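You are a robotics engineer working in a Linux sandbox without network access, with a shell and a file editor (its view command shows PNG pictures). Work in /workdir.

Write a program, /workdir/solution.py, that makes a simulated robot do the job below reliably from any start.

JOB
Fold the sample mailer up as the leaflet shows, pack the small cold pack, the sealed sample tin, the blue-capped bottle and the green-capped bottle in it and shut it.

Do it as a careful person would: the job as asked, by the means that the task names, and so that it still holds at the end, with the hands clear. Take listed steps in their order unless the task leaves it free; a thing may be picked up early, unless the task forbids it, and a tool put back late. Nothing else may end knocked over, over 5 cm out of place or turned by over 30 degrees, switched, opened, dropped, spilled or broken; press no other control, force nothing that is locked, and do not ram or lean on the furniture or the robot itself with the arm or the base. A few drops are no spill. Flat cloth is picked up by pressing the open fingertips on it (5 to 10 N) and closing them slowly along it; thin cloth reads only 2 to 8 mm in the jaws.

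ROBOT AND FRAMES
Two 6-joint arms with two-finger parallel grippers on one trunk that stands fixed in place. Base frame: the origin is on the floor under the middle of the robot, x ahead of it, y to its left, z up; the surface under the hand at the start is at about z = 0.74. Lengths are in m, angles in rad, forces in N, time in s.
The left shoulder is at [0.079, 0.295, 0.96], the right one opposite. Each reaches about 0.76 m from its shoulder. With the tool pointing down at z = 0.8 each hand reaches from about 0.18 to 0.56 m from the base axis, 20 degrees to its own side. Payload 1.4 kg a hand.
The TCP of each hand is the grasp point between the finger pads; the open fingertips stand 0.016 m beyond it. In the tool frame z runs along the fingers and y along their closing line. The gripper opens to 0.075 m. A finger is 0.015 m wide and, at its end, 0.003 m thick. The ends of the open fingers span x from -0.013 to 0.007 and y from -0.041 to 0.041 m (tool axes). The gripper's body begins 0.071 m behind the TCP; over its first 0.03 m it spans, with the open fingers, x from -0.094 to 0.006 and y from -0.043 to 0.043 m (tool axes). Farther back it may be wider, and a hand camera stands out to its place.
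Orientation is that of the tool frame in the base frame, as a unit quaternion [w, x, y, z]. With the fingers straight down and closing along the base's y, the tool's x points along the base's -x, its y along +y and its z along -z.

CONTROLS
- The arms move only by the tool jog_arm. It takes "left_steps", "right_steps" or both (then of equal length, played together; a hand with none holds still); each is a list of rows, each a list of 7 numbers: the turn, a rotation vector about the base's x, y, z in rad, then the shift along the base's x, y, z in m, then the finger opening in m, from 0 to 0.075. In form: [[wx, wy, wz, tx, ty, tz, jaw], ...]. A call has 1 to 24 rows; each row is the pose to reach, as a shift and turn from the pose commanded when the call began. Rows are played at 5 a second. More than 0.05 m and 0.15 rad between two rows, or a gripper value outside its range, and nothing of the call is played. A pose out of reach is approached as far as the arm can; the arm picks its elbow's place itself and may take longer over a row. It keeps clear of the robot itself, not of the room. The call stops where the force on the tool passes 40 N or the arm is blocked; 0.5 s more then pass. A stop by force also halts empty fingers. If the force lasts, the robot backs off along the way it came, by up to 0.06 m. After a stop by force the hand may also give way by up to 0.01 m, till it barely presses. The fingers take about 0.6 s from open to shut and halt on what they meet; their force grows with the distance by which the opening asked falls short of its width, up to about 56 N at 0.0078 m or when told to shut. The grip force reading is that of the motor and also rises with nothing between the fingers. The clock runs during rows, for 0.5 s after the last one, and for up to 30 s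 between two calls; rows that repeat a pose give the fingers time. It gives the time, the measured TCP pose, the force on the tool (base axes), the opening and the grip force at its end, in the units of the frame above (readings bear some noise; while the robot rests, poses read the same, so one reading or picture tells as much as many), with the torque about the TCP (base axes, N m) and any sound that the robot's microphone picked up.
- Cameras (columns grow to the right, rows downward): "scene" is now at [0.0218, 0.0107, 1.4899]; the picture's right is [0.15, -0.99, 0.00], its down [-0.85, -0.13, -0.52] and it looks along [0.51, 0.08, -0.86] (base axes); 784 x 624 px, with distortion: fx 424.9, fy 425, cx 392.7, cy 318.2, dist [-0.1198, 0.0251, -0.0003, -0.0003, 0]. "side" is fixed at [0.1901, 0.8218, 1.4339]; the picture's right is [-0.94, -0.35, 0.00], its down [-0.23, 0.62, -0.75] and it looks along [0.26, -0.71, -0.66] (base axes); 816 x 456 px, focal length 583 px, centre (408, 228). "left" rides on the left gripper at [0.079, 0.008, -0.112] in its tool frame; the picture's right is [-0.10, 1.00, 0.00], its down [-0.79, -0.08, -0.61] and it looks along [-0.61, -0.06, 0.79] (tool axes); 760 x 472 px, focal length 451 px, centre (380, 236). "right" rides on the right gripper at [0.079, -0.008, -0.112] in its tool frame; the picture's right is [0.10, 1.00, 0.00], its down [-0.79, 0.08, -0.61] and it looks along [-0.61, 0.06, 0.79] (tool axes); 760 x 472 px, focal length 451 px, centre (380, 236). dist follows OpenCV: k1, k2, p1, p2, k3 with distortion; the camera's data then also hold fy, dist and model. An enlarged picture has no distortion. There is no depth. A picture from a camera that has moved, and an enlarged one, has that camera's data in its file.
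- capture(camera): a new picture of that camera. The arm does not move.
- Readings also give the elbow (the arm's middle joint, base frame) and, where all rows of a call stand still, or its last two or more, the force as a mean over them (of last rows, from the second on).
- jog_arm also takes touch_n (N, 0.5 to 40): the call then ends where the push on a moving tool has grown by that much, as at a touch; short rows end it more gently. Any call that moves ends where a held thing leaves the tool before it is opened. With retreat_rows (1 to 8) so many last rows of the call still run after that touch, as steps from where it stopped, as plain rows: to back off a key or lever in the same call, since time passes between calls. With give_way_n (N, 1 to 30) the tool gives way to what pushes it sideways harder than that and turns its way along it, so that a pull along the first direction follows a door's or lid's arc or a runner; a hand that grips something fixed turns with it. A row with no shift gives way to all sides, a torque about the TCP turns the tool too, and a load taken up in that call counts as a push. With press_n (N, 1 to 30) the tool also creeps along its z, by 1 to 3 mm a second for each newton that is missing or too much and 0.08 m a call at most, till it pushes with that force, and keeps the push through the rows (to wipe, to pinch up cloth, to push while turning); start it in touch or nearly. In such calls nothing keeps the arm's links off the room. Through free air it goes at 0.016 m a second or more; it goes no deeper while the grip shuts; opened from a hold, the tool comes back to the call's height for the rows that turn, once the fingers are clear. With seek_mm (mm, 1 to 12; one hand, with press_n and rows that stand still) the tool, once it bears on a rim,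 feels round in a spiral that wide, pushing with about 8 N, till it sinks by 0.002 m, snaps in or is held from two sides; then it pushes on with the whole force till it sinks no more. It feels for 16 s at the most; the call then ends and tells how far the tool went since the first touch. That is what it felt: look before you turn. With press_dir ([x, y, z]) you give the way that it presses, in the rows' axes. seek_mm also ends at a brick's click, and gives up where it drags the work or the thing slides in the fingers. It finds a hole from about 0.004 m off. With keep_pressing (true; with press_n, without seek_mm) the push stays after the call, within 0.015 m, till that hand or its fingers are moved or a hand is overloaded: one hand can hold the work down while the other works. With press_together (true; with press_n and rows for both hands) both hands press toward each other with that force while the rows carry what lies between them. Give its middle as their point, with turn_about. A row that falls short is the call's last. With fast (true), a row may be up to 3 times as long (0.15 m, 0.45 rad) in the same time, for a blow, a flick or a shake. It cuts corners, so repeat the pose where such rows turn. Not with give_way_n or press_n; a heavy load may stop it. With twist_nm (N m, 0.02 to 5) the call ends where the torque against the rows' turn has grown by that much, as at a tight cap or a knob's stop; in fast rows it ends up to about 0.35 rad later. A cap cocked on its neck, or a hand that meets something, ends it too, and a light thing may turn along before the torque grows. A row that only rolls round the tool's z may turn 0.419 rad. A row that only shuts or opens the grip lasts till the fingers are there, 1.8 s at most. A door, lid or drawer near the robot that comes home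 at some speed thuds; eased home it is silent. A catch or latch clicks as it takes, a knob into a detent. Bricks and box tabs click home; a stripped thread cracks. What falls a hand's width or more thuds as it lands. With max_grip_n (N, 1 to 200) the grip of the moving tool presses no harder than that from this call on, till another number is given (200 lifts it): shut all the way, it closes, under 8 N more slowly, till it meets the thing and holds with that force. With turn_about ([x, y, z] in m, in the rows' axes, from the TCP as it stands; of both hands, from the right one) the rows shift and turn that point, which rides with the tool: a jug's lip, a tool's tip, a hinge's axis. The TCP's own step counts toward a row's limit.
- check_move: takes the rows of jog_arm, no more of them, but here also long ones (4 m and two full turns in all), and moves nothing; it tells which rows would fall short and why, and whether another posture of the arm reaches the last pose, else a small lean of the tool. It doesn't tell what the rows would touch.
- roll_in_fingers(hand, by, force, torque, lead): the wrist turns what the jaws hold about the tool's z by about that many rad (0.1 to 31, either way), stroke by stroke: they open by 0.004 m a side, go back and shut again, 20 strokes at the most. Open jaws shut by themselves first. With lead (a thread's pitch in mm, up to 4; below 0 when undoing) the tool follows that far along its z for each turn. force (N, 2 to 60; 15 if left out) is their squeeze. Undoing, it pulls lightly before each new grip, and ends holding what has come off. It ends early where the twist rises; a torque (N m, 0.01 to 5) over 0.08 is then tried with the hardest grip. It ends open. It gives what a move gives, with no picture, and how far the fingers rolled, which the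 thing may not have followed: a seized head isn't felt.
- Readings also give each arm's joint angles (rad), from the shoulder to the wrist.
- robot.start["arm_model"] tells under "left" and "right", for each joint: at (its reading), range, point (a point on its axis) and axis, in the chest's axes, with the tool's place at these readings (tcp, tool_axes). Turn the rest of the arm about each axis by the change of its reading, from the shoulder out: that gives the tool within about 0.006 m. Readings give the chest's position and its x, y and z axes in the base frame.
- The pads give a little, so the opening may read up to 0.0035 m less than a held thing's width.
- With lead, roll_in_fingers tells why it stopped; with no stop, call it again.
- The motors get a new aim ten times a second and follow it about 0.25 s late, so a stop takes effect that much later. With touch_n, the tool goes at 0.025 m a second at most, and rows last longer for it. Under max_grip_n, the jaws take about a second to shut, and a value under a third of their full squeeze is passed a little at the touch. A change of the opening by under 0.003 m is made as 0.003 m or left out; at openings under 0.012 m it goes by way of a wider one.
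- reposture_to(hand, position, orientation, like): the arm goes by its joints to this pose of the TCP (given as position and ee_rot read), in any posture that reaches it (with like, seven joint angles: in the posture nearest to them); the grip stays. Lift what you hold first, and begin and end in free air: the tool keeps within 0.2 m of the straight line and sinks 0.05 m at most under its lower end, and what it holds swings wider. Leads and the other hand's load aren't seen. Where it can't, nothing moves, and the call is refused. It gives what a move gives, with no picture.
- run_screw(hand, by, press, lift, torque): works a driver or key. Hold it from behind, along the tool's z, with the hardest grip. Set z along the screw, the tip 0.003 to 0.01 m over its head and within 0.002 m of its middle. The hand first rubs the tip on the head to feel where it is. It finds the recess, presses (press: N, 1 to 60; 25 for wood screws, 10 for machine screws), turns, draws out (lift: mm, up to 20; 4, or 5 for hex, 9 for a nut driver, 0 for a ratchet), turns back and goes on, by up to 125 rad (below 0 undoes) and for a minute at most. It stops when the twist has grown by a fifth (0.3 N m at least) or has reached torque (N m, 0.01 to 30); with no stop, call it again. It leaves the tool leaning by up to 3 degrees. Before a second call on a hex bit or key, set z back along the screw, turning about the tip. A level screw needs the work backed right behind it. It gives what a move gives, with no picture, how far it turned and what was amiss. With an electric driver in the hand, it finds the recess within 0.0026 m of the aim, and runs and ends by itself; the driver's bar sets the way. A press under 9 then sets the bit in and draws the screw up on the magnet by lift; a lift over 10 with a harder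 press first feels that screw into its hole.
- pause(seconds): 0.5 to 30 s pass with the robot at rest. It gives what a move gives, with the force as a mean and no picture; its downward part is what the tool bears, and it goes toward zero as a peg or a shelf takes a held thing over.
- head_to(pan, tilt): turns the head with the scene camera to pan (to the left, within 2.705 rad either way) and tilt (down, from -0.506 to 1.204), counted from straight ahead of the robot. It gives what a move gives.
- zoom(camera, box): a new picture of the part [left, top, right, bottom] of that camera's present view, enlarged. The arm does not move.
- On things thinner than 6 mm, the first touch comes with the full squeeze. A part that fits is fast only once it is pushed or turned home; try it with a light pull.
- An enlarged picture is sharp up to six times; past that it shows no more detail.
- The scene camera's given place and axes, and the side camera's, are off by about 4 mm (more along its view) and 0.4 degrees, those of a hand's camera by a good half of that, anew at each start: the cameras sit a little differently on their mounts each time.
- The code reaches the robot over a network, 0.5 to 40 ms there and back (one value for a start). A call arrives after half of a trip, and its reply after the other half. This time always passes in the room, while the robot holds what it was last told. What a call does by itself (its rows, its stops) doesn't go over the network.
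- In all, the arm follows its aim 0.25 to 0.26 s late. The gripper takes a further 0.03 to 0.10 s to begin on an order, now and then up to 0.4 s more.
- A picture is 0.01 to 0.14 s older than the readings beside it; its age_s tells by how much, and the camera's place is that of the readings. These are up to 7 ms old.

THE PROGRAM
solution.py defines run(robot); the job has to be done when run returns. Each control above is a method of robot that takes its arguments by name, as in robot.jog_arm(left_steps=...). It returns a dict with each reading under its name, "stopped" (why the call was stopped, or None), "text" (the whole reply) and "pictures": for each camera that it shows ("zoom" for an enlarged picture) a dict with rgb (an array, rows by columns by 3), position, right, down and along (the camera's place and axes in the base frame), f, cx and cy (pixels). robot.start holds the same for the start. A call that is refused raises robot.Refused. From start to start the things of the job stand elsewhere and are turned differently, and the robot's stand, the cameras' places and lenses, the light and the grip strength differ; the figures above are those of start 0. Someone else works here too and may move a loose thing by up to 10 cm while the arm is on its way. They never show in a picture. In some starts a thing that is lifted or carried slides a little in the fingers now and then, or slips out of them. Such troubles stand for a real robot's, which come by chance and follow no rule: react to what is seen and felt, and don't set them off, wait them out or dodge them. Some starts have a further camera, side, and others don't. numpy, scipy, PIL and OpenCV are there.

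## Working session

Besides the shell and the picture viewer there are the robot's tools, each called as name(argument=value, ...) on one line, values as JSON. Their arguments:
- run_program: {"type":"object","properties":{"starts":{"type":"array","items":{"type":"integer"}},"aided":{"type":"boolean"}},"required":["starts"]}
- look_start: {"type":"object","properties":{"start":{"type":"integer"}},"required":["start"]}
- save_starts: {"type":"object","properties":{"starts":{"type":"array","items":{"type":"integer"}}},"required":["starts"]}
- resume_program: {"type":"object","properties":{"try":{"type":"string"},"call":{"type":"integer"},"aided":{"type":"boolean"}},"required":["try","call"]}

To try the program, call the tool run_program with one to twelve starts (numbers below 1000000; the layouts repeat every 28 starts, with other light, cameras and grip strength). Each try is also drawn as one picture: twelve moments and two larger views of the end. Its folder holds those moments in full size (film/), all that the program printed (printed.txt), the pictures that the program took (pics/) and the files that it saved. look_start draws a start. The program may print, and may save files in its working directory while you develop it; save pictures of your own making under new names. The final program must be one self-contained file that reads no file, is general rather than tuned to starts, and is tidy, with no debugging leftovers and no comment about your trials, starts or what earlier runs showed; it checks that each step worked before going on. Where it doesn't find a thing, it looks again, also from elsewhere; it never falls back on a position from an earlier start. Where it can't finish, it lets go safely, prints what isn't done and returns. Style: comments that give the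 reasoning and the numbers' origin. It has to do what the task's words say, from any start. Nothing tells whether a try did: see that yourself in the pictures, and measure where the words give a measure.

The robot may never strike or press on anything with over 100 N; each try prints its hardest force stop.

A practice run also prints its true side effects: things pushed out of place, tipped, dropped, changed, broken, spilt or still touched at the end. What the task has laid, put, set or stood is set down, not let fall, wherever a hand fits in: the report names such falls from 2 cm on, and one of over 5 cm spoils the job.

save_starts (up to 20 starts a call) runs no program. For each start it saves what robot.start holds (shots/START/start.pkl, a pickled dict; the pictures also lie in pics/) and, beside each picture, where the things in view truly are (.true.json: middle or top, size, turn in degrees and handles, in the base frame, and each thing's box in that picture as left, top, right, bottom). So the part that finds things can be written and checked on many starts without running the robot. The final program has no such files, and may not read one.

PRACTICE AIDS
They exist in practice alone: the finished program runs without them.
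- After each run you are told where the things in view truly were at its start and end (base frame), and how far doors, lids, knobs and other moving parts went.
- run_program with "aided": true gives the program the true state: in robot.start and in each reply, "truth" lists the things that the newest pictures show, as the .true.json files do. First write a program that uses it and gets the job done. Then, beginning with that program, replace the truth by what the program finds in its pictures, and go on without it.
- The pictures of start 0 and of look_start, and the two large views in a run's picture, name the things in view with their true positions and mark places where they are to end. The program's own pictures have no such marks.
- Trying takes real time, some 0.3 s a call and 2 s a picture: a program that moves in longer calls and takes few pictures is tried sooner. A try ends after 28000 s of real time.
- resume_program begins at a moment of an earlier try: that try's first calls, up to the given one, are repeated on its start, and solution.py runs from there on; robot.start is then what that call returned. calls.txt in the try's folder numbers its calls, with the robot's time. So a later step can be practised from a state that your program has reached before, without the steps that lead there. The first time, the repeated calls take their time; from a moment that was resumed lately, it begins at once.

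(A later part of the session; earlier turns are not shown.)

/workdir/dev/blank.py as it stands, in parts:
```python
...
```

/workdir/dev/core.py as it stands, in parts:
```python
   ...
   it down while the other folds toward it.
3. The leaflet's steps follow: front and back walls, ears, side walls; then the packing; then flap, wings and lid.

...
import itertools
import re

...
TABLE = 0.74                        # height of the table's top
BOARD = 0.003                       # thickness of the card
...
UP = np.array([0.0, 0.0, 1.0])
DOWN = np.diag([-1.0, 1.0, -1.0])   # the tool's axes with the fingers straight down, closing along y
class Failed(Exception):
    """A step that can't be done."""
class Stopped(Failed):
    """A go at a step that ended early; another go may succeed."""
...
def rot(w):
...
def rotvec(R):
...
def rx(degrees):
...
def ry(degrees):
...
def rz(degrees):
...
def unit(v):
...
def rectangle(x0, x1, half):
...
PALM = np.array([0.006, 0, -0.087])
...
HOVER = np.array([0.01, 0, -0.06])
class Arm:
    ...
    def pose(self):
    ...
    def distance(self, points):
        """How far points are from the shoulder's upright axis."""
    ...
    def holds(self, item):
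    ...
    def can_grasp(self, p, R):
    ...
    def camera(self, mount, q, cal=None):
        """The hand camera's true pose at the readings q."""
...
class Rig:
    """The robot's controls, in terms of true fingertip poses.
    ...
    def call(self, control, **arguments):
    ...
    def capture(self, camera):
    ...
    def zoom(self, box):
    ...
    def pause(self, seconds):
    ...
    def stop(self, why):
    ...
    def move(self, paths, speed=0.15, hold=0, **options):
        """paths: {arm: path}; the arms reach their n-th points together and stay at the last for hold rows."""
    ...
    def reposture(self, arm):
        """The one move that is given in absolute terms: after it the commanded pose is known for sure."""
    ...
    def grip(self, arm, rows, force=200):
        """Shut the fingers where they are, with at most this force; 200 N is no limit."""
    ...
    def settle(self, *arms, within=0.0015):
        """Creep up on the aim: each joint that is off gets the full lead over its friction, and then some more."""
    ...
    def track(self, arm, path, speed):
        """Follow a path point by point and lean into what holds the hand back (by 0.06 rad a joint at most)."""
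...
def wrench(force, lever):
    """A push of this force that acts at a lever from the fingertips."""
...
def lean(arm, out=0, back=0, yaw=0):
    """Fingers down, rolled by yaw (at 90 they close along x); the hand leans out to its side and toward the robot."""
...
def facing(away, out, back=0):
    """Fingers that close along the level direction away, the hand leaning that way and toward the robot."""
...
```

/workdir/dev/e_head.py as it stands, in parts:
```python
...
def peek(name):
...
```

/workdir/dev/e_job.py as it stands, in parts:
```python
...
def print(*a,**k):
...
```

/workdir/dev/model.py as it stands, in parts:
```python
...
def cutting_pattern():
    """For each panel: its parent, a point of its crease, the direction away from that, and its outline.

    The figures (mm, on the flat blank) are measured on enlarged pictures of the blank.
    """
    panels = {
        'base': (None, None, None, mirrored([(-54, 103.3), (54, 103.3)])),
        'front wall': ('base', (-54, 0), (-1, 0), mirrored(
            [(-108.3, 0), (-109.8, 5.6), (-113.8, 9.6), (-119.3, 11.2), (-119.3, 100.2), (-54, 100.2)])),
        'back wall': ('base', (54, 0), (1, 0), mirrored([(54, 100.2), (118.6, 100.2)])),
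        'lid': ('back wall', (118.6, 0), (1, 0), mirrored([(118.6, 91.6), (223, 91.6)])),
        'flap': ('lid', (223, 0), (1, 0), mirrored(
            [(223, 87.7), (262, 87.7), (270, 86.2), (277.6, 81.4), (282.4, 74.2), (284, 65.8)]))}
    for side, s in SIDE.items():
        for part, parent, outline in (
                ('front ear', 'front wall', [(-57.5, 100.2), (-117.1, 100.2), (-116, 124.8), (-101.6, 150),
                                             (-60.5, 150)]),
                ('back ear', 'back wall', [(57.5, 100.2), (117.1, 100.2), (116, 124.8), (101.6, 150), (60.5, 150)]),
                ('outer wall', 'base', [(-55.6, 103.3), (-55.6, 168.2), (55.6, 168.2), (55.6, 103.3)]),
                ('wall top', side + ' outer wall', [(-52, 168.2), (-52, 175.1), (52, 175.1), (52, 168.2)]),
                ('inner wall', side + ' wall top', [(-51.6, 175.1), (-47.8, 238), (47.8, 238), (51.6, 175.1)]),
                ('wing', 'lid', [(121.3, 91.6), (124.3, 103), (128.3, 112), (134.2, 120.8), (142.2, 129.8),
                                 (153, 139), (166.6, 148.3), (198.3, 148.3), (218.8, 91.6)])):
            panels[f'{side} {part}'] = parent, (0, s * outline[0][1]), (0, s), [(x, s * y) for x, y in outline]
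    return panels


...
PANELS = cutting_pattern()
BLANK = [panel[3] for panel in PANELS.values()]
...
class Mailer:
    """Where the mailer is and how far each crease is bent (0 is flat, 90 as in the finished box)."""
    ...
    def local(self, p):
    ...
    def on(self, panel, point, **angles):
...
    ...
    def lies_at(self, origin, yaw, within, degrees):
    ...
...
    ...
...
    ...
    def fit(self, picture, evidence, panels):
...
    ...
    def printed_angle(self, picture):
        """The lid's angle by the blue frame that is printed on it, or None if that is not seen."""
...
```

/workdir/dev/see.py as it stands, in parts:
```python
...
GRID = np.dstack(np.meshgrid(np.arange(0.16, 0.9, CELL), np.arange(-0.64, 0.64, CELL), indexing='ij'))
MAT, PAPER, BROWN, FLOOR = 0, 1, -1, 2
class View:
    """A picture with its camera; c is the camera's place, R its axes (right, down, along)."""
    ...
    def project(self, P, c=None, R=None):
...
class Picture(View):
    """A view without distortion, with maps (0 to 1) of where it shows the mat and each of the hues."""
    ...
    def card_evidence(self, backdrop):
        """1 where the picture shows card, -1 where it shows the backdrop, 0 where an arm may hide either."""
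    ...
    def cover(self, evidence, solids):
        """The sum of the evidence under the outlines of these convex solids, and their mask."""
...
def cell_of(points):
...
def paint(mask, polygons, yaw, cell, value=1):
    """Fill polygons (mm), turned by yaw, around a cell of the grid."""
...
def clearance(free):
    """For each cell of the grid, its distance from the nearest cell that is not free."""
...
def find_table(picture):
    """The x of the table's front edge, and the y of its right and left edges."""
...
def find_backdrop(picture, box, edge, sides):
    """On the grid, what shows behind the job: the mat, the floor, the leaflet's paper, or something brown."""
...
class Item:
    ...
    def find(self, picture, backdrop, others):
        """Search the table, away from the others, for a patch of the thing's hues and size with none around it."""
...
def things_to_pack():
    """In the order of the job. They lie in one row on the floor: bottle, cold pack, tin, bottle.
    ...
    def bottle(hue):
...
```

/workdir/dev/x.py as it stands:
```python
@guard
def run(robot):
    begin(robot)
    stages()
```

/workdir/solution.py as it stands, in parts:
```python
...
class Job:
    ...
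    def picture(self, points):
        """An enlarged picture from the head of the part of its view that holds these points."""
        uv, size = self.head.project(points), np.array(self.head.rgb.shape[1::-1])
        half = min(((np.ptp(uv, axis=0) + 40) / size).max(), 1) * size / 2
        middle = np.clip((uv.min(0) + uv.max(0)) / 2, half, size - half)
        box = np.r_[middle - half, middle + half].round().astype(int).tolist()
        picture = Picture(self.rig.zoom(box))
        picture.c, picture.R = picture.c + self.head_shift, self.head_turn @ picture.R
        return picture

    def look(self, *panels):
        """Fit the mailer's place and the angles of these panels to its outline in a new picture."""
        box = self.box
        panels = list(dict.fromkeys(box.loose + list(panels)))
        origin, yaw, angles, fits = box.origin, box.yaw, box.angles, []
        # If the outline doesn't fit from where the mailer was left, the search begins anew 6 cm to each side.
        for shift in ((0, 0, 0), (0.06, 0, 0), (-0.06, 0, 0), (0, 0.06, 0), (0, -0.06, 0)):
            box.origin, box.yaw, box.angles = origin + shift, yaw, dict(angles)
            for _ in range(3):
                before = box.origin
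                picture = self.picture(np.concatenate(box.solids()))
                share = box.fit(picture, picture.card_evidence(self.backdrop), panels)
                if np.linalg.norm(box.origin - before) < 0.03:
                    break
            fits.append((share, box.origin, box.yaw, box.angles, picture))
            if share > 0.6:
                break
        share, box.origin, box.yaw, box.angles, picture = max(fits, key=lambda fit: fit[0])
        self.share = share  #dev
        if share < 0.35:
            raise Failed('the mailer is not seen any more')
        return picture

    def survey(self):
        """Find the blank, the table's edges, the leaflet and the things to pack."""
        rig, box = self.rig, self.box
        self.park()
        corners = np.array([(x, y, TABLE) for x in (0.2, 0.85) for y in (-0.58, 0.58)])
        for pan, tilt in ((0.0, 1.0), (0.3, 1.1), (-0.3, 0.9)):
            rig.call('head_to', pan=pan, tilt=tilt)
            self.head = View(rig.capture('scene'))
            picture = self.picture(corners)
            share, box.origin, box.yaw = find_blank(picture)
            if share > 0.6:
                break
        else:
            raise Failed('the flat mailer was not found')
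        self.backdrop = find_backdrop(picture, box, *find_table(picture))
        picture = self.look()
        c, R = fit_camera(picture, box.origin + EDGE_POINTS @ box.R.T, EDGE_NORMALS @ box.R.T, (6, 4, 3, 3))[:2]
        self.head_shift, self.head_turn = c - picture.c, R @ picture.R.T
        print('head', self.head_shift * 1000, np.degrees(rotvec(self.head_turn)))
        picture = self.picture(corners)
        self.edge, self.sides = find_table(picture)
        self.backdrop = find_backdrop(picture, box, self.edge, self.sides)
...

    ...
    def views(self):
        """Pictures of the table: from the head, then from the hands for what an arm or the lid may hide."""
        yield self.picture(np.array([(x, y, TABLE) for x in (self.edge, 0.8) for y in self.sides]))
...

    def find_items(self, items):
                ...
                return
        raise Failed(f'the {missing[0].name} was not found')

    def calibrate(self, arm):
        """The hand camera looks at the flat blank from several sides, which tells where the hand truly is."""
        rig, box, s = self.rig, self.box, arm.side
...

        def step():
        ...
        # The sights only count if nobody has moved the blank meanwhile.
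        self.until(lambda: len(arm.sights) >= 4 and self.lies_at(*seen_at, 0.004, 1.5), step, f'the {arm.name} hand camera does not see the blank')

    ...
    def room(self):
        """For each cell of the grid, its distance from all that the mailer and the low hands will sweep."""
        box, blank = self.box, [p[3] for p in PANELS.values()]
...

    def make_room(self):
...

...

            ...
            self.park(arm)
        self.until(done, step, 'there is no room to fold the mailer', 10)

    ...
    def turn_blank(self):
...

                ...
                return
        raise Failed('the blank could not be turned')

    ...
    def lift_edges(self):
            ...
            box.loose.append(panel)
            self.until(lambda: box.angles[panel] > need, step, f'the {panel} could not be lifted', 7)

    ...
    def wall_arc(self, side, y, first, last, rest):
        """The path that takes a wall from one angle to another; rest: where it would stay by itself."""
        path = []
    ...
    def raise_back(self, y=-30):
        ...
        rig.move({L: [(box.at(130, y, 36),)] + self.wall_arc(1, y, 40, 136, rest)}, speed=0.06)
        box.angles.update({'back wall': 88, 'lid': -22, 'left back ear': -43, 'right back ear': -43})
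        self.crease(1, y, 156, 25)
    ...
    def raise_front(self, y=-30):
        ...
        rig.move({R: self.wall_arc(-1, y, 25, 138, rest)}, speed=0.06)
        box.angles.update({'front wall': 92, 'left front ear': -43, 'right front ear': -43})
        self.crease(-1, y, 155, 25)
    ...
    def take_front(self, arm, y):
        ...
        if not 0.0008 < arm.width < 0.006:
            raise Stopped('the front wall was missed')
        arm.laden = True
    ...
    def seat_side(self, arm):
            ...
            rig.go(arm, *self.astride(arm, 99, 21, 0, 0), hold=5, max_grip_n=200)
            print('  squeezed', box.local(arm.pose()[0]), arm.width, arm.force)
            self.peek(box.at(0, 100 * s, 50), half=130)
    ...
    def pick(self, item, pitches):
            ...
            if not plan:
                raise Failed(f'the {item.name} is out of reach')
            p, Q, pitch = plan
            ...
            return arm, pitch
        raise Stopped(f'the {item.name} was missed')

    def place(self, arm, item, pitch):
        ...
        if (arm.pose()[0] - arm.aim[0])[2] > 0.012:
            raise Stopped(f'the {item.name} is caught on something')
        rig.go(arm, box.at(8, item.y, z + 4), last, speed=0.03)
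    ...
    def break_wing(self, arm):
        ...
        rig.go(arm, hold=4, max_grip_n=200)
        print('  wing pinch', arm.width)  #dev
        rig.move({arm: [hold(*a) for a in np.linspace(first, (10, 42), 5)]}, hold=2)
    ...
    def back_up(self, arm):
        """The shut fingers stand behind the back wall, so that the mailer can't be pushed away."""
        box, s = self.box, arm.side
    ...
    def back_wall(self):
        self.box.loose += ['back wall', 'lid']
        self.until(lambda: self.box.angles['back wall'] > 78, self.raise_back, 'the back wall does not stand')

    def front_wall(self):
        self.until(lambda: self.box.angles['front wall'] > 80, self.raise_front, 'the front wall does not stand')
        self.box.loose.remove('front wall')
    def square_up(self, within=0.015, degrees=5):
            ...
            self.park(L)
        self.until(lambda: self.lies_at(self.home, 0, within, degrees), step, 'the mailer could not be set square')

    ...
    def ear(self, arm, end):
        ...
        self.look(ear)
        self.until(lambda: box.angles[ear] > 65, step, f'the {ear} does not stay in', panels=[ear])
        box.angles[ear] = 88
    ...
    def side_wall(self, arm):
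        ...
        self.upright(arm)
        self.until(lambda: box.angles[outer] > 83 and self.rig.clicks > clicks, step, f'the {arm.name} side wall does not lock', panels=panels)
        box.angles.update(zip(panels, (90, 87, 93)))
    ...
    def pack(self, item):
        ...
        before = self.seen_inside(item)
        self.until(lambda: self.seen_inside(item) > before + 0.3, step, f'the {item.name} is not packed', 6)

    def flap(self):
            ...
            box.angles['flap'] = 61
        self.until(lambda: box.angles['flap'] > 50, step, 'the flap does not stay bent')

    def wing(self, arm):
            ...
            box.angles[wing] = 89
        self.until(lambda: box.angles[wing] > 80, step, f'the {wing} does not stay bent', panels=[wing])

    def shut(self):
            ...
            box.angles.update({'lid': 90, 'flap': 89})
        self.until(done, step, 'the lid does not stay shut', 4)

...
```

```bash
        self.loose = []     # the panels that any touch may bend; each look measures them anew

    @property
    def R(self):
        return rz(self.yaw)

    def at(self, *point):
        """A point of the mailer's frame, in the base frame."""
        return self.origin + self.R @ point / 1000

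    def local(self, p):
        return self.R.T @ (p - self.origin) * 1000

    def on(self, panel, point, **angles):
        """Where a point of the flat blank is, now or at other angles, and how its panel is turned."""
        R, t = panel_frames({**self.angles, **angles})[panel]
        return self.at(*(R @ point + t)), self.R @ R

    def lies_at(self, origin, yaw, within, degrees):
        return np.linalg.norm(self.origin - origin) < within and abs(self.yaw - yaw) < degrees

    def solids(self, shapes=SLABS):
        turn = self.R.T / 1000
        return [self.origin + (shapes[name] @ R.T + t) @ turn for name, (R, t) in panel_frames(self.angles).items()]

    def find_flat(self, picture):
        """Search the table for the flat blank; gives how well it fits (1 if all under its outline is card)."""
        card = picture.from_above(picture.maps['card'] - picture.maps['mat'], TABLE + BOARD)
        best = -1
        # The yaws lie around 90 degrees, which the blank is turned to first. Beyond x = 0.65 no hand could work.
        for yaw in range(-90, 270, 6):
            score = mean_under(card, stencil(BLANK, yaw, 241)) * (GRID[..., 0] < 0.65)
            if score.max() > best:
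                best, self.origin, self.yaw = score.max(), np.r_[GRID.reshape(-1, 2)[score.argmax()], TABLE], yaw
        return best

    def fit(self, picture, evidence, panels):
        """Move the model, and bend these panels, till its outline is the card's; gives the share of it that fits."""
        start = np.array([*self.origin[:2] * 1000, self.yaw, *(self.angles[p] for p in panels)])

        def put(v, shapes):
            self.origin, self.yaw = np.array([v[0] / 1000, v[1] / 1000, TABLE]), v[2]
            self.angles.update(zip(panels, v[3:]))
            return self.solids(shapes)

        def overlap(v):
            # A degree away from the expected angle costs 10 pixels.
            return picture.cover(evidence, put(v, SLABS))[0] - 10 * np.abs(v - start)[3:].sum()

        # Coarsely, by the area that overlaps: first the place, then each panel over its range, then all together.
        v = climb(overlap, start, [16, 16, 6] + [0] * len(panels), 2)[1]
        for axis, panel in zip(np.eye(len(v))[3:], panels):
            # From one place a panel has the same outline at two angles; only ears and lid are ever bent backward.
            least = -70 if panel.endswith('ear') else -32 if panel == 'lid' else -6
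            options = [v + d * axis for d in range(-140, 141, 10) if least < v @ axis + d < 125]
            v = max(options, key=overlap, default=v)
        v = climb(overlap, v, [8, 8, 3] + [8] * len(panels), 2)[1]

        # Finely, by robust least squares on the edges, which are sought ever nearer (r pixels) to the outline.
        prior = np.r_[0.001, 0.001, 0.001, [0.01] * len(panels)]
        for r in (30, 30, 20, 20, 12, 12, 8, 5):
            mask = cv2.morphologyEx(picture.cover(evidence, put(v, SLABS))[1], cv2.MORPH_CLOSE, np.ones((7, 7)))
            ends = picture.project(np.concatenate(put(v, RIMS))).reshape(-1, 2, 2)
            uv, n = ends[:, 0], unit((ends[:, 1] - ends[:, 0]) @ [[0, 1], [-1, 0]] + 1e-9)
            inside = picture.sample(mask.astype(np.float32), along(uv, n, [-1.5, 1.5]))
            n *= np.sign(inside[:, :1] - inside[:, 1:])
            outermost = np.abs(inside[:, 0] - inside[:, 1]) > 0.9
            # Along each normal the edge is where the evidence summed from inside has one clear peak.
            s = np.arange(-r, r + 1.0)
            sums = picture.sample(evidence, along(uv, n, s)).cumsum(1)
            peak = sums > sums.max(1, keepdims=True) - 0.6
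            ok = outermost & (sums.max(1) > np.maximum(sums[:, 0], sums[:, -1]) + 1.5) & (peak.sum(1) < 7)
            y = ((peak * (s + 0.5)).sum(1) / peak.sum(1))[ok]
            J = np.stack([((picture.project(np.concatenate(put(v + d, RIMS))[::2]) - uv) * n).sum(1)[ok] / 0.01
                          for d in 0.01 * np.eye(len(v))], 1)
            w = np.ones(len(y))
            for _ in range(6):
                H = J.T @ (J * w[:, None]) + np.diag(prior)
                x = np.linalg.solve(H, J.T @ (w * y) + prior * (start - v))
                w = 1 / (1 + ((y - J @ x) / (r / 3)) ** 2) ** 2
            v = v + x * min(1, 15 / np.abs(x).max(initial=1e-9))
        # An angle that the outline hardly shows stays as expected.
        put(np.where(np.sqrt(np.diag(np.linalg.inv(H))) < 2.5, v, start), SLABS)
        shown = outermost & (picture.sample(np.abs(evidence), along(uv, n, [-4, 4])).min(1) > 0.5)
        return (np.abs(y) < 3)[shown[ok]].sum() / max(shown.sum(), 1)

    def printed_angle(self, picture):
        """The lid's angle by the blue frame that is printed on it, or None if that is not seen."""
        def contrast(lid):
            R, t = panel_frames({**self.angles, 'lid': lid})['lid']
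            lines = [picture.project(self.origin + (P @ R.T + t) @ self.R.T / 1000) for P in FRAMES]
            inner, line, outer = (picture.sample(picture.blue, uv[None]).mean() for uv in lines)
            return line - max(inner, outer)
        lid = max(range(35, 97), key=contrast)
        print('  frame', lid, round(float(contrast(lid)), 2), round(float(contrast(91)), 2))  #dev
        # The print is bluer than the card by 0.8; a quarter of that is well above the pictures' grain.
        return lid if contrast(lid) > 0.2 else None


def along(uv, normals, offsets):
    """For each pixel, the points at these offsets along its normal."""
    return uv[:, None] + np.asarray(offsets)[:, None] * normals[:, None]
E
cat > dev/blank.py <<'E'


# ------------------------------------------------------------------------------ the flat blank as a calibration target

# The left half of the blank's cut edges, with the card on their right, and the two slots for the side wall's tabs.
CUT_EDGES = [
    [(-108.3, 0), (-109.8, 5.6), (-113.8, 9.6), (-119.3, 11.2), (-119.3, 100.2)],
    [(-117.1, 100.2), (-116, 124.8), (-101.6, 150), (-60.5, 150)],
    [(-55.6, 152), (-55.6, 168.7)], [(-51.9, 168.7), (-47.8, 237)],
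    [(47.8, 237), (51.9, 168.7)], [(55.5, 168.7), (55.5, 152)],
    [(61.5, 150), (101.6, 150), (116, 124.8), (117.1, 100.2)],
    [(124.3, 103), (128.3, 112), (134.2, 120.8), (142.2, 129.8), (153, 139), (166.6, 148.3), (198.3, 148.3),
     (218.3, 93.3)],
    [(224.5, 87.7), (262, 87.7), (270, 86.2), (277.6, 81.4), (282.4, 74.2), (284, 65.8), (284, 0)],
    [(17, 94.5), (40, 94.5), (40, 99), (17, 99), (17, 94.5)],
    [(-40, 94.5), (-17, 94.5), (-17, 99), (-40, 99), (-40, 94.5)]]


def edge_samples(box):
    """Points every 3 mm along the cut edges of the flat blank, and their outward normals, in the base frame."""
    points, normals = [], []
    for line in CUT_EDGES:
        for a, b in zip(np.array(line[:-1]), np.array(line[1:])):
            d, length = unit(b - a), np.linalg.norm(b - a) - 2
            n = max(1, int(length / 3))
            for t, s in itertools.product((np.arange(n) + 0.5) / n, (1, -1)):
                x, y = a + d * (1 + t * length)
                points.append((x / 1000, s * y / 1000, BOARD))
                normals.append((-d[1], s * d[0], 0))
    return box.origin + points @ box.R.T, normals @ box.R.T


def card_maps(rgb):
    """How card-coloured each pixel is (0 to 1, linear across an edge), and where the robot's black parts are."""
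    f = cv2.GaussianBlur(rgb.astype(np.float32), (0, 0), 0.8)
    brown, light = f[..., 0] - 0.5 * (f[..., 1] + f[..., 2]), f.mean(2)
    card = brown >= 0.6 * np.percentile(brown, 99)
    brown /= max(np.median(brown[card]), 1.0)
    square = np.ones((7, 7), np.uint8)
    dark = ((light < 0.5 * np.median(light[card])) & (brown < 0.3)).astype(np.uint8)
    return np.clip(brown, 0, 1), cv2.dilate(cv2.morphologyEx(dark, cv2.MORPH_OPEN, square), square).astype(np.float32)


def locate_camera(view, box, radii):
    """The camera pose at which the flat blank's edges lie on those in the view, sought within these radii (px).

    Gives the pose, a matrix that weighs an error of it by its certainty, and whether enough of the edges fit.
    """
    P, N = edge_samples(box)
    card, dark = card_maps(view.rgb)
    c, R = view.c, view.R
    for r in np.repeat(radii, 2):
        uv = view.project(P, c, R)
        tangent = view.project(P + 1e-3 * np.cross(UP, N), c, R) - uv
        n = unit(np.c_[tangent[:, 1], -tangent[:, 0]] + 1e-9)
        n *= np.sign((n * (view.project(P + 1e-3 * N, c, R) - uv)).sum(1))[:, None]
        # Along each normal, the nearest place where card ends and no finger is in the way.
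        ds = max(0.5, r / 20)
        s = np.arange(-r - 2 * ds, r + 2.1 * ds, ds)
        g, hidden = view.sample(card, along(uv, n, s)), view.sample(dark, along(uv, n, s), 1) > 0
        ends = (g[:, :-1] >= 0.5) & (g[:, 1:] < 0.5) & ~hidden[:, :-1] & ~hidden[:, 1:]
        at = s[:-1] + ds * (g[:, :-1] - 0.5) / np.maximum(g[:, :-1] - g[:, 1:], 1e-6)
        ok = ends.any(1) & ((P - c) @ R[:, 2] > 0.03)
        y = at[np.arange(len(P)), np.argmin(np.where(ends, np.abs(at), 1e9), 1)][ok]
        J = np.stack([((view.project(P[ok], c + e[:3], rot(e[3:]) @ R) - uv[ok]) * n[ok]).sum(1) / 1e-5
                      for e in 1e-5 * np.eye(6)], 1)
        w = np.ones(len(y))
        for _ in range(5):
            H = J.T @ (J * w[:, None])
            x = np.linalg.solve(H + r * r * np.diag([1e3] * 3 + [10.0] * 3), J.T @ (w * y))
            w = 1 / (1 + ((y - J @ x) / (r / 5)) ** 2) ** 2
        c, R = c + x[:3], rot(x[3:]) @ R
    # About ten neighbouring points share one error, and an arm repeats a pose only to 0.6 mm and 0.002 rad.
    scatter = 10 * np.linalg.inv(H + np.eye(6)) + np.diag([0.0006 ** 2] * 3 + [0.002 ** 2] * 3)
    fitting, in_view = (np.abs(y) < 1.5).sum(), (~hidden.any(1)).sum()
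    print('sight', fitting, in_view, ((c - view.c) * 1000).round(1), np.degrees(rotvec(R @ view.R.T)).round(1))  #dev
    return c, R, np.linalg.cholesky(np.linalg.inv(scatter)).T, fitting >= max(80, 0.7 * in_view)
E
```

```text
(no output)
```

```bash
cd /workdir; cat > dev/job.py <<'E'


# ----------------------------------------------------------------------------------------------------------- the job

PARK = np.array([0.3, 0.48, 0.96])      # where the left hand waits, out of the head's view of the mailer
# The poses from which a hand looks at the blank: x, y, z from its middle, and the leans out and back and the roll.
# They span the poses that the folding needs.
SIGHTS = [(-0.03, 0.12, 0.10, 0, 15, 20), (-0.04, 0.06, 0.07, 35, 10, 0), (0, 0.12, 0.07, 40, 0, 60),
          (0.02, 0.04, 0.08, 10, 35, 40), (-0.07, 0, 0.07, 0, 0, -20), (-0.06, 0.1, 0.07, 0, 30, 90),
          (0.02, 0.1, 0.06, 20, 40, -10)]
# How far a grasping hand leans back: as it fits into the mailer, and as it only serves to fetch a thing.
PACKING_LEANS, FETCHING_LEANS = (22, 30, 14), (6, -2, -10, -18, 38, 46, 54)
# A fingertip drags the blank by the middle of a panel; under the large base, the table's friction would win.
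DRAG_POINTS = np.array([(x, s * y, 2) for x, y in ((0, 135), (87, 122), (-87, 122), (175, 115), (175, 45), (250, 55),
                                                   (-87, 55), (87, 55)) for s in (1, -1)])
# The blank's balance point and, after it, the corners that stand out most.
EXTREMES = np.array([(55, 0, 2)] + [(x, s * y, 2) for x, y in ((284, 70), (198, 148), (48, 238), (-48, 238),
                                                               (-117, 135)) for s in (1, -1)])
# The front and back walls are pushed up along this y: the front wall has a notch in its middle.
WALL_Y = -30


def crease_force(angle, rest, r):
    """The force that holds a wall at this angle from r mm off its crease, if it would stay at rest by itself.

    A crease of that length takes 5 N mm a degree; it springs back by 13 degrees and 0.35 of its bend at the most.
    """
    return np.clip(angle - rest, 0, 13 + 0.35 * angle) * 5 / r


class Job:
    def __init__(self, robot):
        self.rig, self.box, self.items = Rig(robot), Mailer(), things_to_pack()
        self.head, self.head_shift, self.head_turn = None, np.zeros(3), np.eye(3)
        self.edge = self.sides = self.leaflet = self.backdrop = None    # the table and what stands on it
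        self.across = self.home = None      # where the mailer lies for its first two walls, and for all the rest
        self.holder = self.held = None      # the arm that holds the front wall, and how the mailer lies in it

    def steps(self):
        left, right = self.rig.arms
        return [('find the blank', self.survey),
                ('calibrate the left arm', partial(self.calibrate, left)),
                ('calibrate the right arm', partial(self.calibrate, right)),
                ('make room', self.make_room),
                ('turn the blank', self.turn_blank),
                ('keep the room clear', self.make_room),
                ('lift the edges', self.lift_edges),
                ('raise the back wall', self.back_wall),
                ('raise the front wall', self.front_wall),
                ('set the mailer square', self.square_up),
                ('fold the right back ear', partial(self.ear, right, 'back')),
                ('fold the right front ear', partial(self.ear, right, 'front')),
                ('fold the left back ear', partial(self.ear, left, 'back')),
                ('fold the left front ear', partial(self.ear, left, 'front')),
                ('lock the side walls', self.side_walls),
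                *((f'pack the {item.name}', partial(self.pack, item)) for item in self.items),
                ('bend the flap', self.flap),
                ('bend the left wing', partial(self.wing, left)),
                ('bend the right wing', partial(self.wing, right)),
                ('shut the lid', self.shut)]

    # ------------------------------------------------------------------------------------------ doing and checking

    def repeat(self, done, go, tries, panels=()):
        """Have a go, look (at these panels too), and so on till done; gives whether it is."""
        for _ in range(tries):
            if done():
                return True
            try:
                go()
            except Stopped:
                print('RETREAT')  #dev
                self.retreat()
            self.look(*panels)
        return done()

    def until(self, done, go, complaint, tries=5, panels=()):
        if not self.repeat(done, go, tries, panels):
            raise Failed(complaint)

    def park(self, *arms):
        arms = arms or self.rig.arms
        for arm in arms:
            arm.bias[:] = 0
        self.rig.move({arm: [(PARK * [1, arm.side, 1], DOWN)] for arm in arms}, speed=0.22)
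        for arm in arms:
            if arm.unsure:
                self.rig.reposture(arm)

    def retreat(self):
        """From wherever the hands are: let go safely, and park."""
        self.holder = None
        for arm in self.rig.arms:
            for _ in range(3):
                with suppress(Stopped):
                    self.withdraw(arm)
                    break

    def withdraw(self, arm):
        rig, load = self.rig, arm.load
        arm.bias[:], arm.load = 0, None
        if isinstance(load, Item) and arm.holds(load):
            # What is still in the fingers goes back to where it came from: up, out past the lid's wing, and down.
            arm.load, (x, y, _) = load, arm.pose()[0]
            aside = arm.side * max(arm.side * y, 0.2)
            rig.move({arm: [(np.array([x, y, TABLE + 0.12]),), (np.array([x, aside, TABLE + 0.12]),)]})
            self.set_down(arm, load, *load.source)
        p, Q = arm.pose()
        if abs(p[1]) < 0.42 or p[2] < 0.9:
            # The opened fingers are drawn out along their length, and leave above the standing lid's reach.
            rig.go(arm, p, Q, np.clip(arm.width + 0.015, 0.02, 0.075), hold=2, max_grip_n=200)
            out = p - 0.08 * Q[:, 2]
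            x, z = np.clip(out[0], 0.3, 0.38), TABLE + 0.26
            rig.move({arm: [(out,), (np.array([x, out[1], z]), lean(arm, 0, 35)), (np.array([x, 0.4 * arm.side, z]),)]},
                     speed=0.1)
        self.park(arm)

    # ----------------------------------------------------------------------------------------------------- looking

    def picture(self, points):
        """An enlarged picture from the head of the part of its view that holds these points."""
        uv, size = self.head.project(points), np.array(self.head.rgb.shape[1::-1])
        half = min(((np.ptp(uv, axis=0) + 40) / size).max(), 1) * size / 2
        middle = np.clip((uv.min(0) + uv.max(0)) / 2, half, size - half)
        picture = Picture(self.rig.zoom(np.r_[middle - half, middle + half].round().astype(int).tolist()))
        picture.c, picture.R = picture.c + self.head_shift, self.head_turn @ picture.R
        return picture

    def hand_picture(self, arm):
        """A picture from the hand, with the camera's calibrated pose, and the camera's mount."""
        # A picture is older than its readings, so the hand rests first.
        self.rig.pause(0.5)
        picture = Picture(self.rig.capture(arm.name))
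        mount = arm.mount(picture)
        picture.c, picture.R = arm.camera(mount, arm.q)
        return picture, mount

    def look(self, *panels):
        """Fit the mailer's place, and the angles of these panels and the loose ones, to a new picture."""
        box = self.box
        panels = list(dict.fromkeys(box.loose + list(panels)))
        origin, yaw, angles, fits = box.origin, box.yaw, box.angles, []
        # The mailer may have been moved by 10 cm: if it doesn't fit where it was left, it is sought to each side.
        for shift in ((0, 0, 0), (0.06, 0, 0), (-0.06, 0, 0), (0, 0.06, 0), (0, -0.06, 0)):
            box.origin, box.yaw, box.angles = origin + shift, yaw, dict(angles)
            for _ in range(3):
                before = box.origin
                picture = self.picture(np.concatenate(box.solids()))
                share = box.fit(picture, picture.card_evidence(self.backdrop), panels)
                # If it has gone farther than this, part of it may have been outside the picture.
                if np.linalg.norm(box.origin - before) < 0.03:
                    break
            fits.append((share, box.origin, box.yaw, box.angles, picture))
            if share > 0.6:
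                break
        share, box.origin, box.yaw, box.angles, picture = max(fits, key=lambda fit: fit[0])
        self.share = share  #dev
        if share < 0.35:
            raise Failed('the mailer is not seen any more')
        return picture

    def survey(self):
        """Find the blank, the table's edges and the leaflet, and choose where to work."""
        rig, box = self.rig, self.box
        self.park()
        corners = np.array([(x, y, TABLE) for x in (0.2, 0.85) for y in (-0.58, 0.58)])
        for pan, tilt in ((0.0, 1.0), (0.3, 1.1), (-0.3, 0.9)):
            rig.call('head_to', pan=pan, tilt=tilt)
            self.head = View(rig.capture('scene'))
            picture = self.picture(corners)
            if box.find_flat(picture) > 0.6:
                break
        else:
            raise Failed('the flat mailer was not found')
        self.backdrop = find_backdrop(picture, box, *find_table(picture))
        # The blank's known shape and height tell how the head's camera sits on its mount.
        picture = self.look()
        c, R = locate_camera(picture, box, (6, 4, 3, 3))[:2]
        self.head_shift, self.head_turn = c - picture.c, R @ picture.R.T
        picture = self.picture(corners)
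        self.edge, self.sides = find_table(picture)
        self.backdrop = find_backdrop(picture, box, self.edge, self.sides)
        self.leaflet = GRID[self.backdrop == PAPER][:, 0].min(initial=0.9)
        # The base stays on the table, and as near as it can to x = 0.41, where the hands can lean every way.
        self.across = np.array([max(0.38, self.edge + 0.06), -0.01, TABLE])
        self.home = np.array([np.clip(self.edge + 0.08, 0.43, 0.46), 0, TABLE])
        print('head', self.head_shift * 1000, 'table', self.edge, self.sides, self.leaflet)  #dev

    def calibrate(self, arm):
        """The hand camera looks at the flat blank from several sides, which tells where the hand truly is."""
        rig, box, s = self.rig, self.box, arm.side
        seen_at = [box.origin, box.yaw]

        def go():
            seen_at[:] = box.origin, box.yaw
            arm.sights, arm.cal = [], 0 * arm.cal
            x, y, _ = box.at(60, 0, 0)
            middle = np.array([np.clip(x - 0.06, 0.34, 0.44), 0.5 * y, TABLE])
            for x, y, z, out, back, yaw in SIGHTS:
                rig.go(arm, middle + [x, y * s, z], rx(-s * out) @ ry(-back) @ rz(-s * yaw) @ DOWN, 0, speed=0.2)
                picture, mount = self.hand_picture(arm)
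                # 60 px are the 6 degrees and few mm by which the uncalibrated hand may be off.
                c, R, weight, fits = locate_camera(picture, box, (60, 40, 25, 12, 6, 4, 3))
                if fits:
                    arm.sights.append((arm.q, mount, c, R, weight))
                    arm.calibrate()
            self.park(arm)
        # The sights only count if nobody has moved the blank meanwhile.
        self.until(lambda: len(arm.sights) >= 4 and box.lies_at(*seen_at, 0.004, 1.5), go,
                   f'the {arm.name} hand camera does not see the blank')

    def views(self):
        """Pictures of the table: from the head, then from the hands for what an arm or the lid may hide."""
        yield self.picture(np.array([(x, y, TABLE) for x in (self.edge, 0.8) for y in self.sides]))
        for (y, z, back), arm in itertools.product(((0.48, 0.96, 0), (0.3, 0.92, -12)), self.rig.arms):
            self.rig.go(arm, np.array([0.3, y * arm.side, z]), lean(arm, 0, back))
            picture = self.hand_picture(arm)[0]
            self.park(arm)
            yield picture

    def find_items(self, items):
        def others(item):
            return [other.centre for other in self.items if other is not item and other.centre is not None]
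        # The bottles come first: their caps tell them from the tin, which is as white as they are.
        missing = items[::-1]
        for picture in self.views():
            missing = [item for item in missing if not item.find(picture, self.backdrop, others(item))]
            if not missing:
                return
        raise Failed(f'the {missing[0].name} was not found')

    # ------------------------------------------------------------------------------------- taking and setting down

    def hand_for(self, item):
        return self.rig.left if item.centre[1] >= 0 else self.rig.right

    def plan_grasp(self, arm, item, leans):
        """The handiest grasp across the thing that the arm reaches (position, rotation, lean), or None."""
        p = item.centre + item.grip_z * UP
        bearing = arm.bearing(p)
        options = []
        # The jaws square up a thing that lies askew between them: a bottle by 40 degrees, a wide thing by 20.
        most = 40 if item.width < 0.03 else 20
        for flip, askew in itertools.product((0, 180), range(-most, most + 1, 10)):
            turn = askew if item.round else (item.yaw + flip + askew - bearing + 180) % 360 - 180
            # The wrist rolls by 118 degrees either way.
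            for back, out in itertools.product(leans if abs(turn) < 112 else (), (0, -8 * np.sign(turn))):
                Q = rz(bearing + turn) @ rx(out) @ ry(-back) @ DOWN
                cost = abs(askew) / 10 + abs(back - PACKING_LEANS[0]) / 10 + abs(out) / 5 + abs(turn) / 60
                # A grasp within 15 degrees of one that the arm has been stopped in comes last.
                options.append((cost + 10 * sum(np.linalg.norm(Q - bad) < 0.35 for bad in item.balked), Q, back))
        options.sort(key=lambda option: option[0])
        return next(((p, Q, back) for _, Q, back in options if arm.can_grasp(p, Q)), None)

    def pick(self, item):
        """Take the thing up; the hand camera has the last word on where it is. Gives the arm and its lean."""
        rig, arm, leans = self.rig, self.hand_for(item), PACKING_LEANS + FETCHING_LEANS
        plan = self.plan_grasp(arm, item, leans)
        if not plan:
            raise Failed(f'the {item.name} is out of reach')
        try:
            for _ in range(4):
                p, Q, _ = plan
                hover, expected = p + Q @ HOVER + 0.012 * UP, item.centre
                rig.move({arm: [(hover + 0.04 * UP, Q, 0.075), (hover,)]})
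                seen = item.fit(self.hand_picture(arm)[0], self.backdrop, [*item.centre[:2], item.yaw])
                plan = seen and self.plan_grasp(arm, item, leans)
                print('  found', item.name, (item.centre - expected) * 1000, round(item.yaw), plan and (round(np.degrees(np.arctan2(-plan[1][0, 1], plan[1][1, 1]))), plan[2]))  #dev
                if not plan or np.linalg.norm(item.centre - expected) <= 0.02:
                    break
            if plan:
                p, Q, back = plan
                rig.move({arm: [(p + 0.05 * UP, Q), (p + 0.028 * UP,)]})
                rig.settle(arm, within=0.003)
                rig.go(arm, p, speed=0.03)
                rig.settle(arm)
        except Stopped:
            item.balked.append(Q)
            raise
        if not plan:
            raise Stopped(f'the {item.name} is not where it was')
        rig.grip(arm, 8, force=20)
        print('  picked', arm.width, (arm.pose()[0] - p) * 1000)  #dev
        if not arm.holds(item):
            raise Stopped(f'the {item.name} was missed')
        arm.load, item.source = item, (p, Q)
        rig.go(arm, p + 0.04 * UP)
        return arm, back

    def set_down(self, arm, item, p, Q):
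        rig = self.rig
        rig.move({arm: [(p + 0.04 * UP, Q), (p + 0.012 * UP,)]})
        rig.settle(arm, within=0.003)
        rig.go(arm, p + 0.001 * UP, speed=0.015, hold=1)
        arm.load, item.centre = None, p - item.grip_z * UP
        rig.go(arm, jaw=min(item.width + 0.02, 0.075), hold=3)
        rig.go(arm, p + 0.07 * UP)

    def room(self):
        """For each cell of the grid, its distance from all that the mailer and the low hands will sweep."""
        box, shares = self.box, np.linspace(0, 1, 16)
        sides = [panel[3] for name, panel in PANELS.items() if name.endswith(('outer wall', 'inner wall'))]
        swept = [(BLANK, box.origin + t * (self.across - box.origin), box.yaw + t * (90 - box.yaw)) for t in shares]
        swept += [(sides, self.across + t * (self.home - self.across), 90 - 90 * t) for t in shares]
        # The lanes of the hands that go under the front wall and the flap, and later under the side walls.
        swept += [([rectangle(-245, 400, 65)], self.across + [0.075, 0, 0], 90),
                  ([rectangle(-360, 360, 62)], self.home + [0.025, 0, 0], 90)]
        free = np.ones(GRID.shape[:2], np.uint8)
        for polygons, origin, yaw in swept:
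            paint(free, polygons, yaw, cell_of(origin), 0)
        return clearance(free)

    def set_aside(self, arm, item, back):
        """Put the held thing down at the nearest place that is out of the way and easy to take it from again."""
        x, y, reach = GRID[..., 0], GRID[..., 1], arm.distance(GRID)
        margins = [self.room() - 0.06, clearance(~np.isin(self.backdrop, (PAPER, BROWN))) - 0.1,
                   x - self.edge - 0.05, y - self.sides[0] - 0.04, self.sides[1] - 0.04 - y,
                   # A hand that leans back reaches farther out and less far in.
                   reach - 0.2 - 0.004 * back, 0.47 + 0.0035 * min(back, 22) - reach,
                   x - 0.335, 0.5 - np.abs(y), arm.side * y]
        margins += [np.linalg.norm(GRID - other.centre[:2], axis=-1) - 0.09 for other in self.items if other is not item]
        score = np.minimum(np.min(margins, 0), 0.005) - 0.02 * np.linalg.norm(GRID - item.centre[:2], axis=-1)
        for k in np.argsort(-score.ravel())[:3000:15]:
            p = np.r_[GRID.reshape(-1, 2)[k], TABLE + item.grip_z]
            now, later = (rz(arm.bearing(p)) @ ry(-a) @ DOWN for a in (back, 14 if p[0] < 0.4 else 30))
            if arm.can_grasp(p, now) and arm.can_grasp(p, later):
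                print('aside', item.name, p, np.min(margins, 0).ravel()[k].round(3))  #dev
                self.set_down(arm, item, p, now)
                return
        raise Failed(f'there is no place for the {item.name}')

    def make_room(self):
        """What lies in the way, or where no grasp that fits into the mailer reaches it, is set aside."""
        awkward, put_at = [], {}

        def done():
            self.find_items(self.items)
            room = self.room()
            awkward.clear()
            for item in sorted(self.items, key=lambda item: -abs(item.centre[1])):
                cells = cell_of(np.concatenate(item.solids(*item.centre[:2], item.yaw)))
                rows, columns = np.clip(cells, 0, np.array(room.shape) - 1).astype(int).T
                clear = room[rows, columns].min() > 0.01 and self.plan_grasp(self.hand_for(item), item, PACKING_LEANS)
                # What still lies where it was put has the best place there is.
                if not clear and np.linalg.norm(item.centre - put_at.get(item, 0)) > 0.025:
                    awkward.append(item)
            return not awkward

        def go():
            item = awkward[0]
            arm, back = self.pick(item)
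            self.set_aside(arm, item, back)
            put_at[item] = item.centre
            self.park(arm)
        self.until(done, go, 'there is no room to fold the mailer', 12)

    # ---------------------------------------------------------------------------------------------- the flat blank

    def turn_blank(self):
        """The lid goes to the left: the front and back walls then fold along y, with a hand on either side."""
        box = self.box

        def go():
            self.drag(self.across, 90)
            self.park()
        self.look()
        for within, degrees, tries in ((0.02, 5, 8), (0.03, 10, 4)):
            if self.repeat(partial(box.lies_at, self.across, 90, within, degrees), go, tries):
                return
        raise Failed('the blank could not be turned')

    def plan_drag(self, origin, yaw):
        """For as much of the way as one drag can go: each arm's fingertip track, and the blank's pose at its end.

        One point of the blank goes straight to its goal while the blank turns about it. A fingertip that pushes
        away from the robot lifts off, as the wrist is soft, so the tracks with the least of that are preferred.
        """
        box, best = self.box, (0, None, None)
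        for share, lead in itertools.product((1, 0.8, 0.6, 0.45, 0.3, 0.2), DRAG_POINTS):
            first, last = box.at(*lead), origin + rz(yaw) @ lead / 1000
            yaws = np.linspace(box.yaw, box.yaw + share * (yaw - box.yaw), 7)
            origins = [p - rz(a) @ lead / 1000 for p, a in zip(np.linspace(first, first + share * (last - first), 7), yaws)]
            tracks, extremes = (np.array([p + points @ rz(a).T / 1000 for p, a in zip(origins, yaws)])
                                for points in (DRAG_POINTS, EXTREMES))
            # The blank neither tips over the table's edge nor touches the leaflet.
            balance, farthest = extremes[:, 0, 0], extremes[..., 0].max(1)
            if (balance.min() < min(balance[0], self.edge + 0.04) - 0.001
                    or farthest.max() > max(farthest[0], self.leaflet - 0.01) + 0.001):
                continue
            # Each fingertip stays over the table and within its reach, and the hands stay 13 cm apart.
            x, y = tracks[..., 0], tracks[..., 1]
            left, right = ((x.min(0) > max(self.edge + 0.015, 0.26)) & (arm.distance(tracks).max(0) < 0.58)
                           & ((arm.side * y).min(0) > -0.1) for arm in self.rig.arms)
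            apart = (y[:, :, None] - y[:, None] - 0.2 * np.abs(x[:, :, None] - x[:, None])).min(0)
            away = np.maximum(np.diff(x, axis=0), 0).sum(0)
            score = 1 + 0.3 * share + np.minimum(apart, 0.22) - 2 * np.maximum(away, away[:, None])
            score *= left[:, None] & right & (apart > 0.13)
            if score.max() > best[0]:
                pair = np.unravel_index(score.argmax(), score.shape)
                best = score.max(), dict(zip(self.rig.arms, (tracks[:, i] for i in pair))), (origins[-1], yaws[-1])
        if best[1] is None:
            raise Failed('the hands find no hold on the blank')
        self.planned = best[2]; print('drag', best[2])  #dev
        return best[1:]

    def drag(self, origin, yaw):
        """Two shut fingertips press on the blank with 6 N each and slide it along."""
        rig, box, down = self.rig, self.box, -6 * UP
        tracks, (origin, yaw) = self.plan_drag(origin, yaw)
        # A hand reaches a far point only if it leans back.
        leans = {a: lean(a, 20, np.interp(a.distance(T).max(), [0.45, 0.61], [0, 32]), 60) for a, T in tracks.items()}
        rig.move({a: [(T[0] + 0.06 * UP, leans[a], 0), (T[0] + 0.008 * UP,)] for a, T in tracks.items()})
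        rig.settle(*rig.arms, within=0.003)
        rig.move({a: [(T[0],), (None, None, None, down)] for a, T in tracks.items()}, speed=0.012, hold=1)
        paths = {}
        for a, T in tracks.items():
            # The table's friction takes about 5 N along the track.
            pull = 5 * unit(np.gradient(T, axis=0) + 1e-9) * min(1, np.linalg.norm(T[-1] - T[0]) / 0.01)
            pull[:, 0] = np.minimum(pull[:, 0], 1.5)
            paths[a] = [(p, None, None, down + force) for p, force in zip(T, pull)]
        rig.move(paths, speed=0.06, hold=1)
        # A fingertip that is to go away from the robot stays behind; it is aimed that much farther.
        lags = {a: (T[-1] - a.pose()[0])[0] for a, T in tracks.items()}
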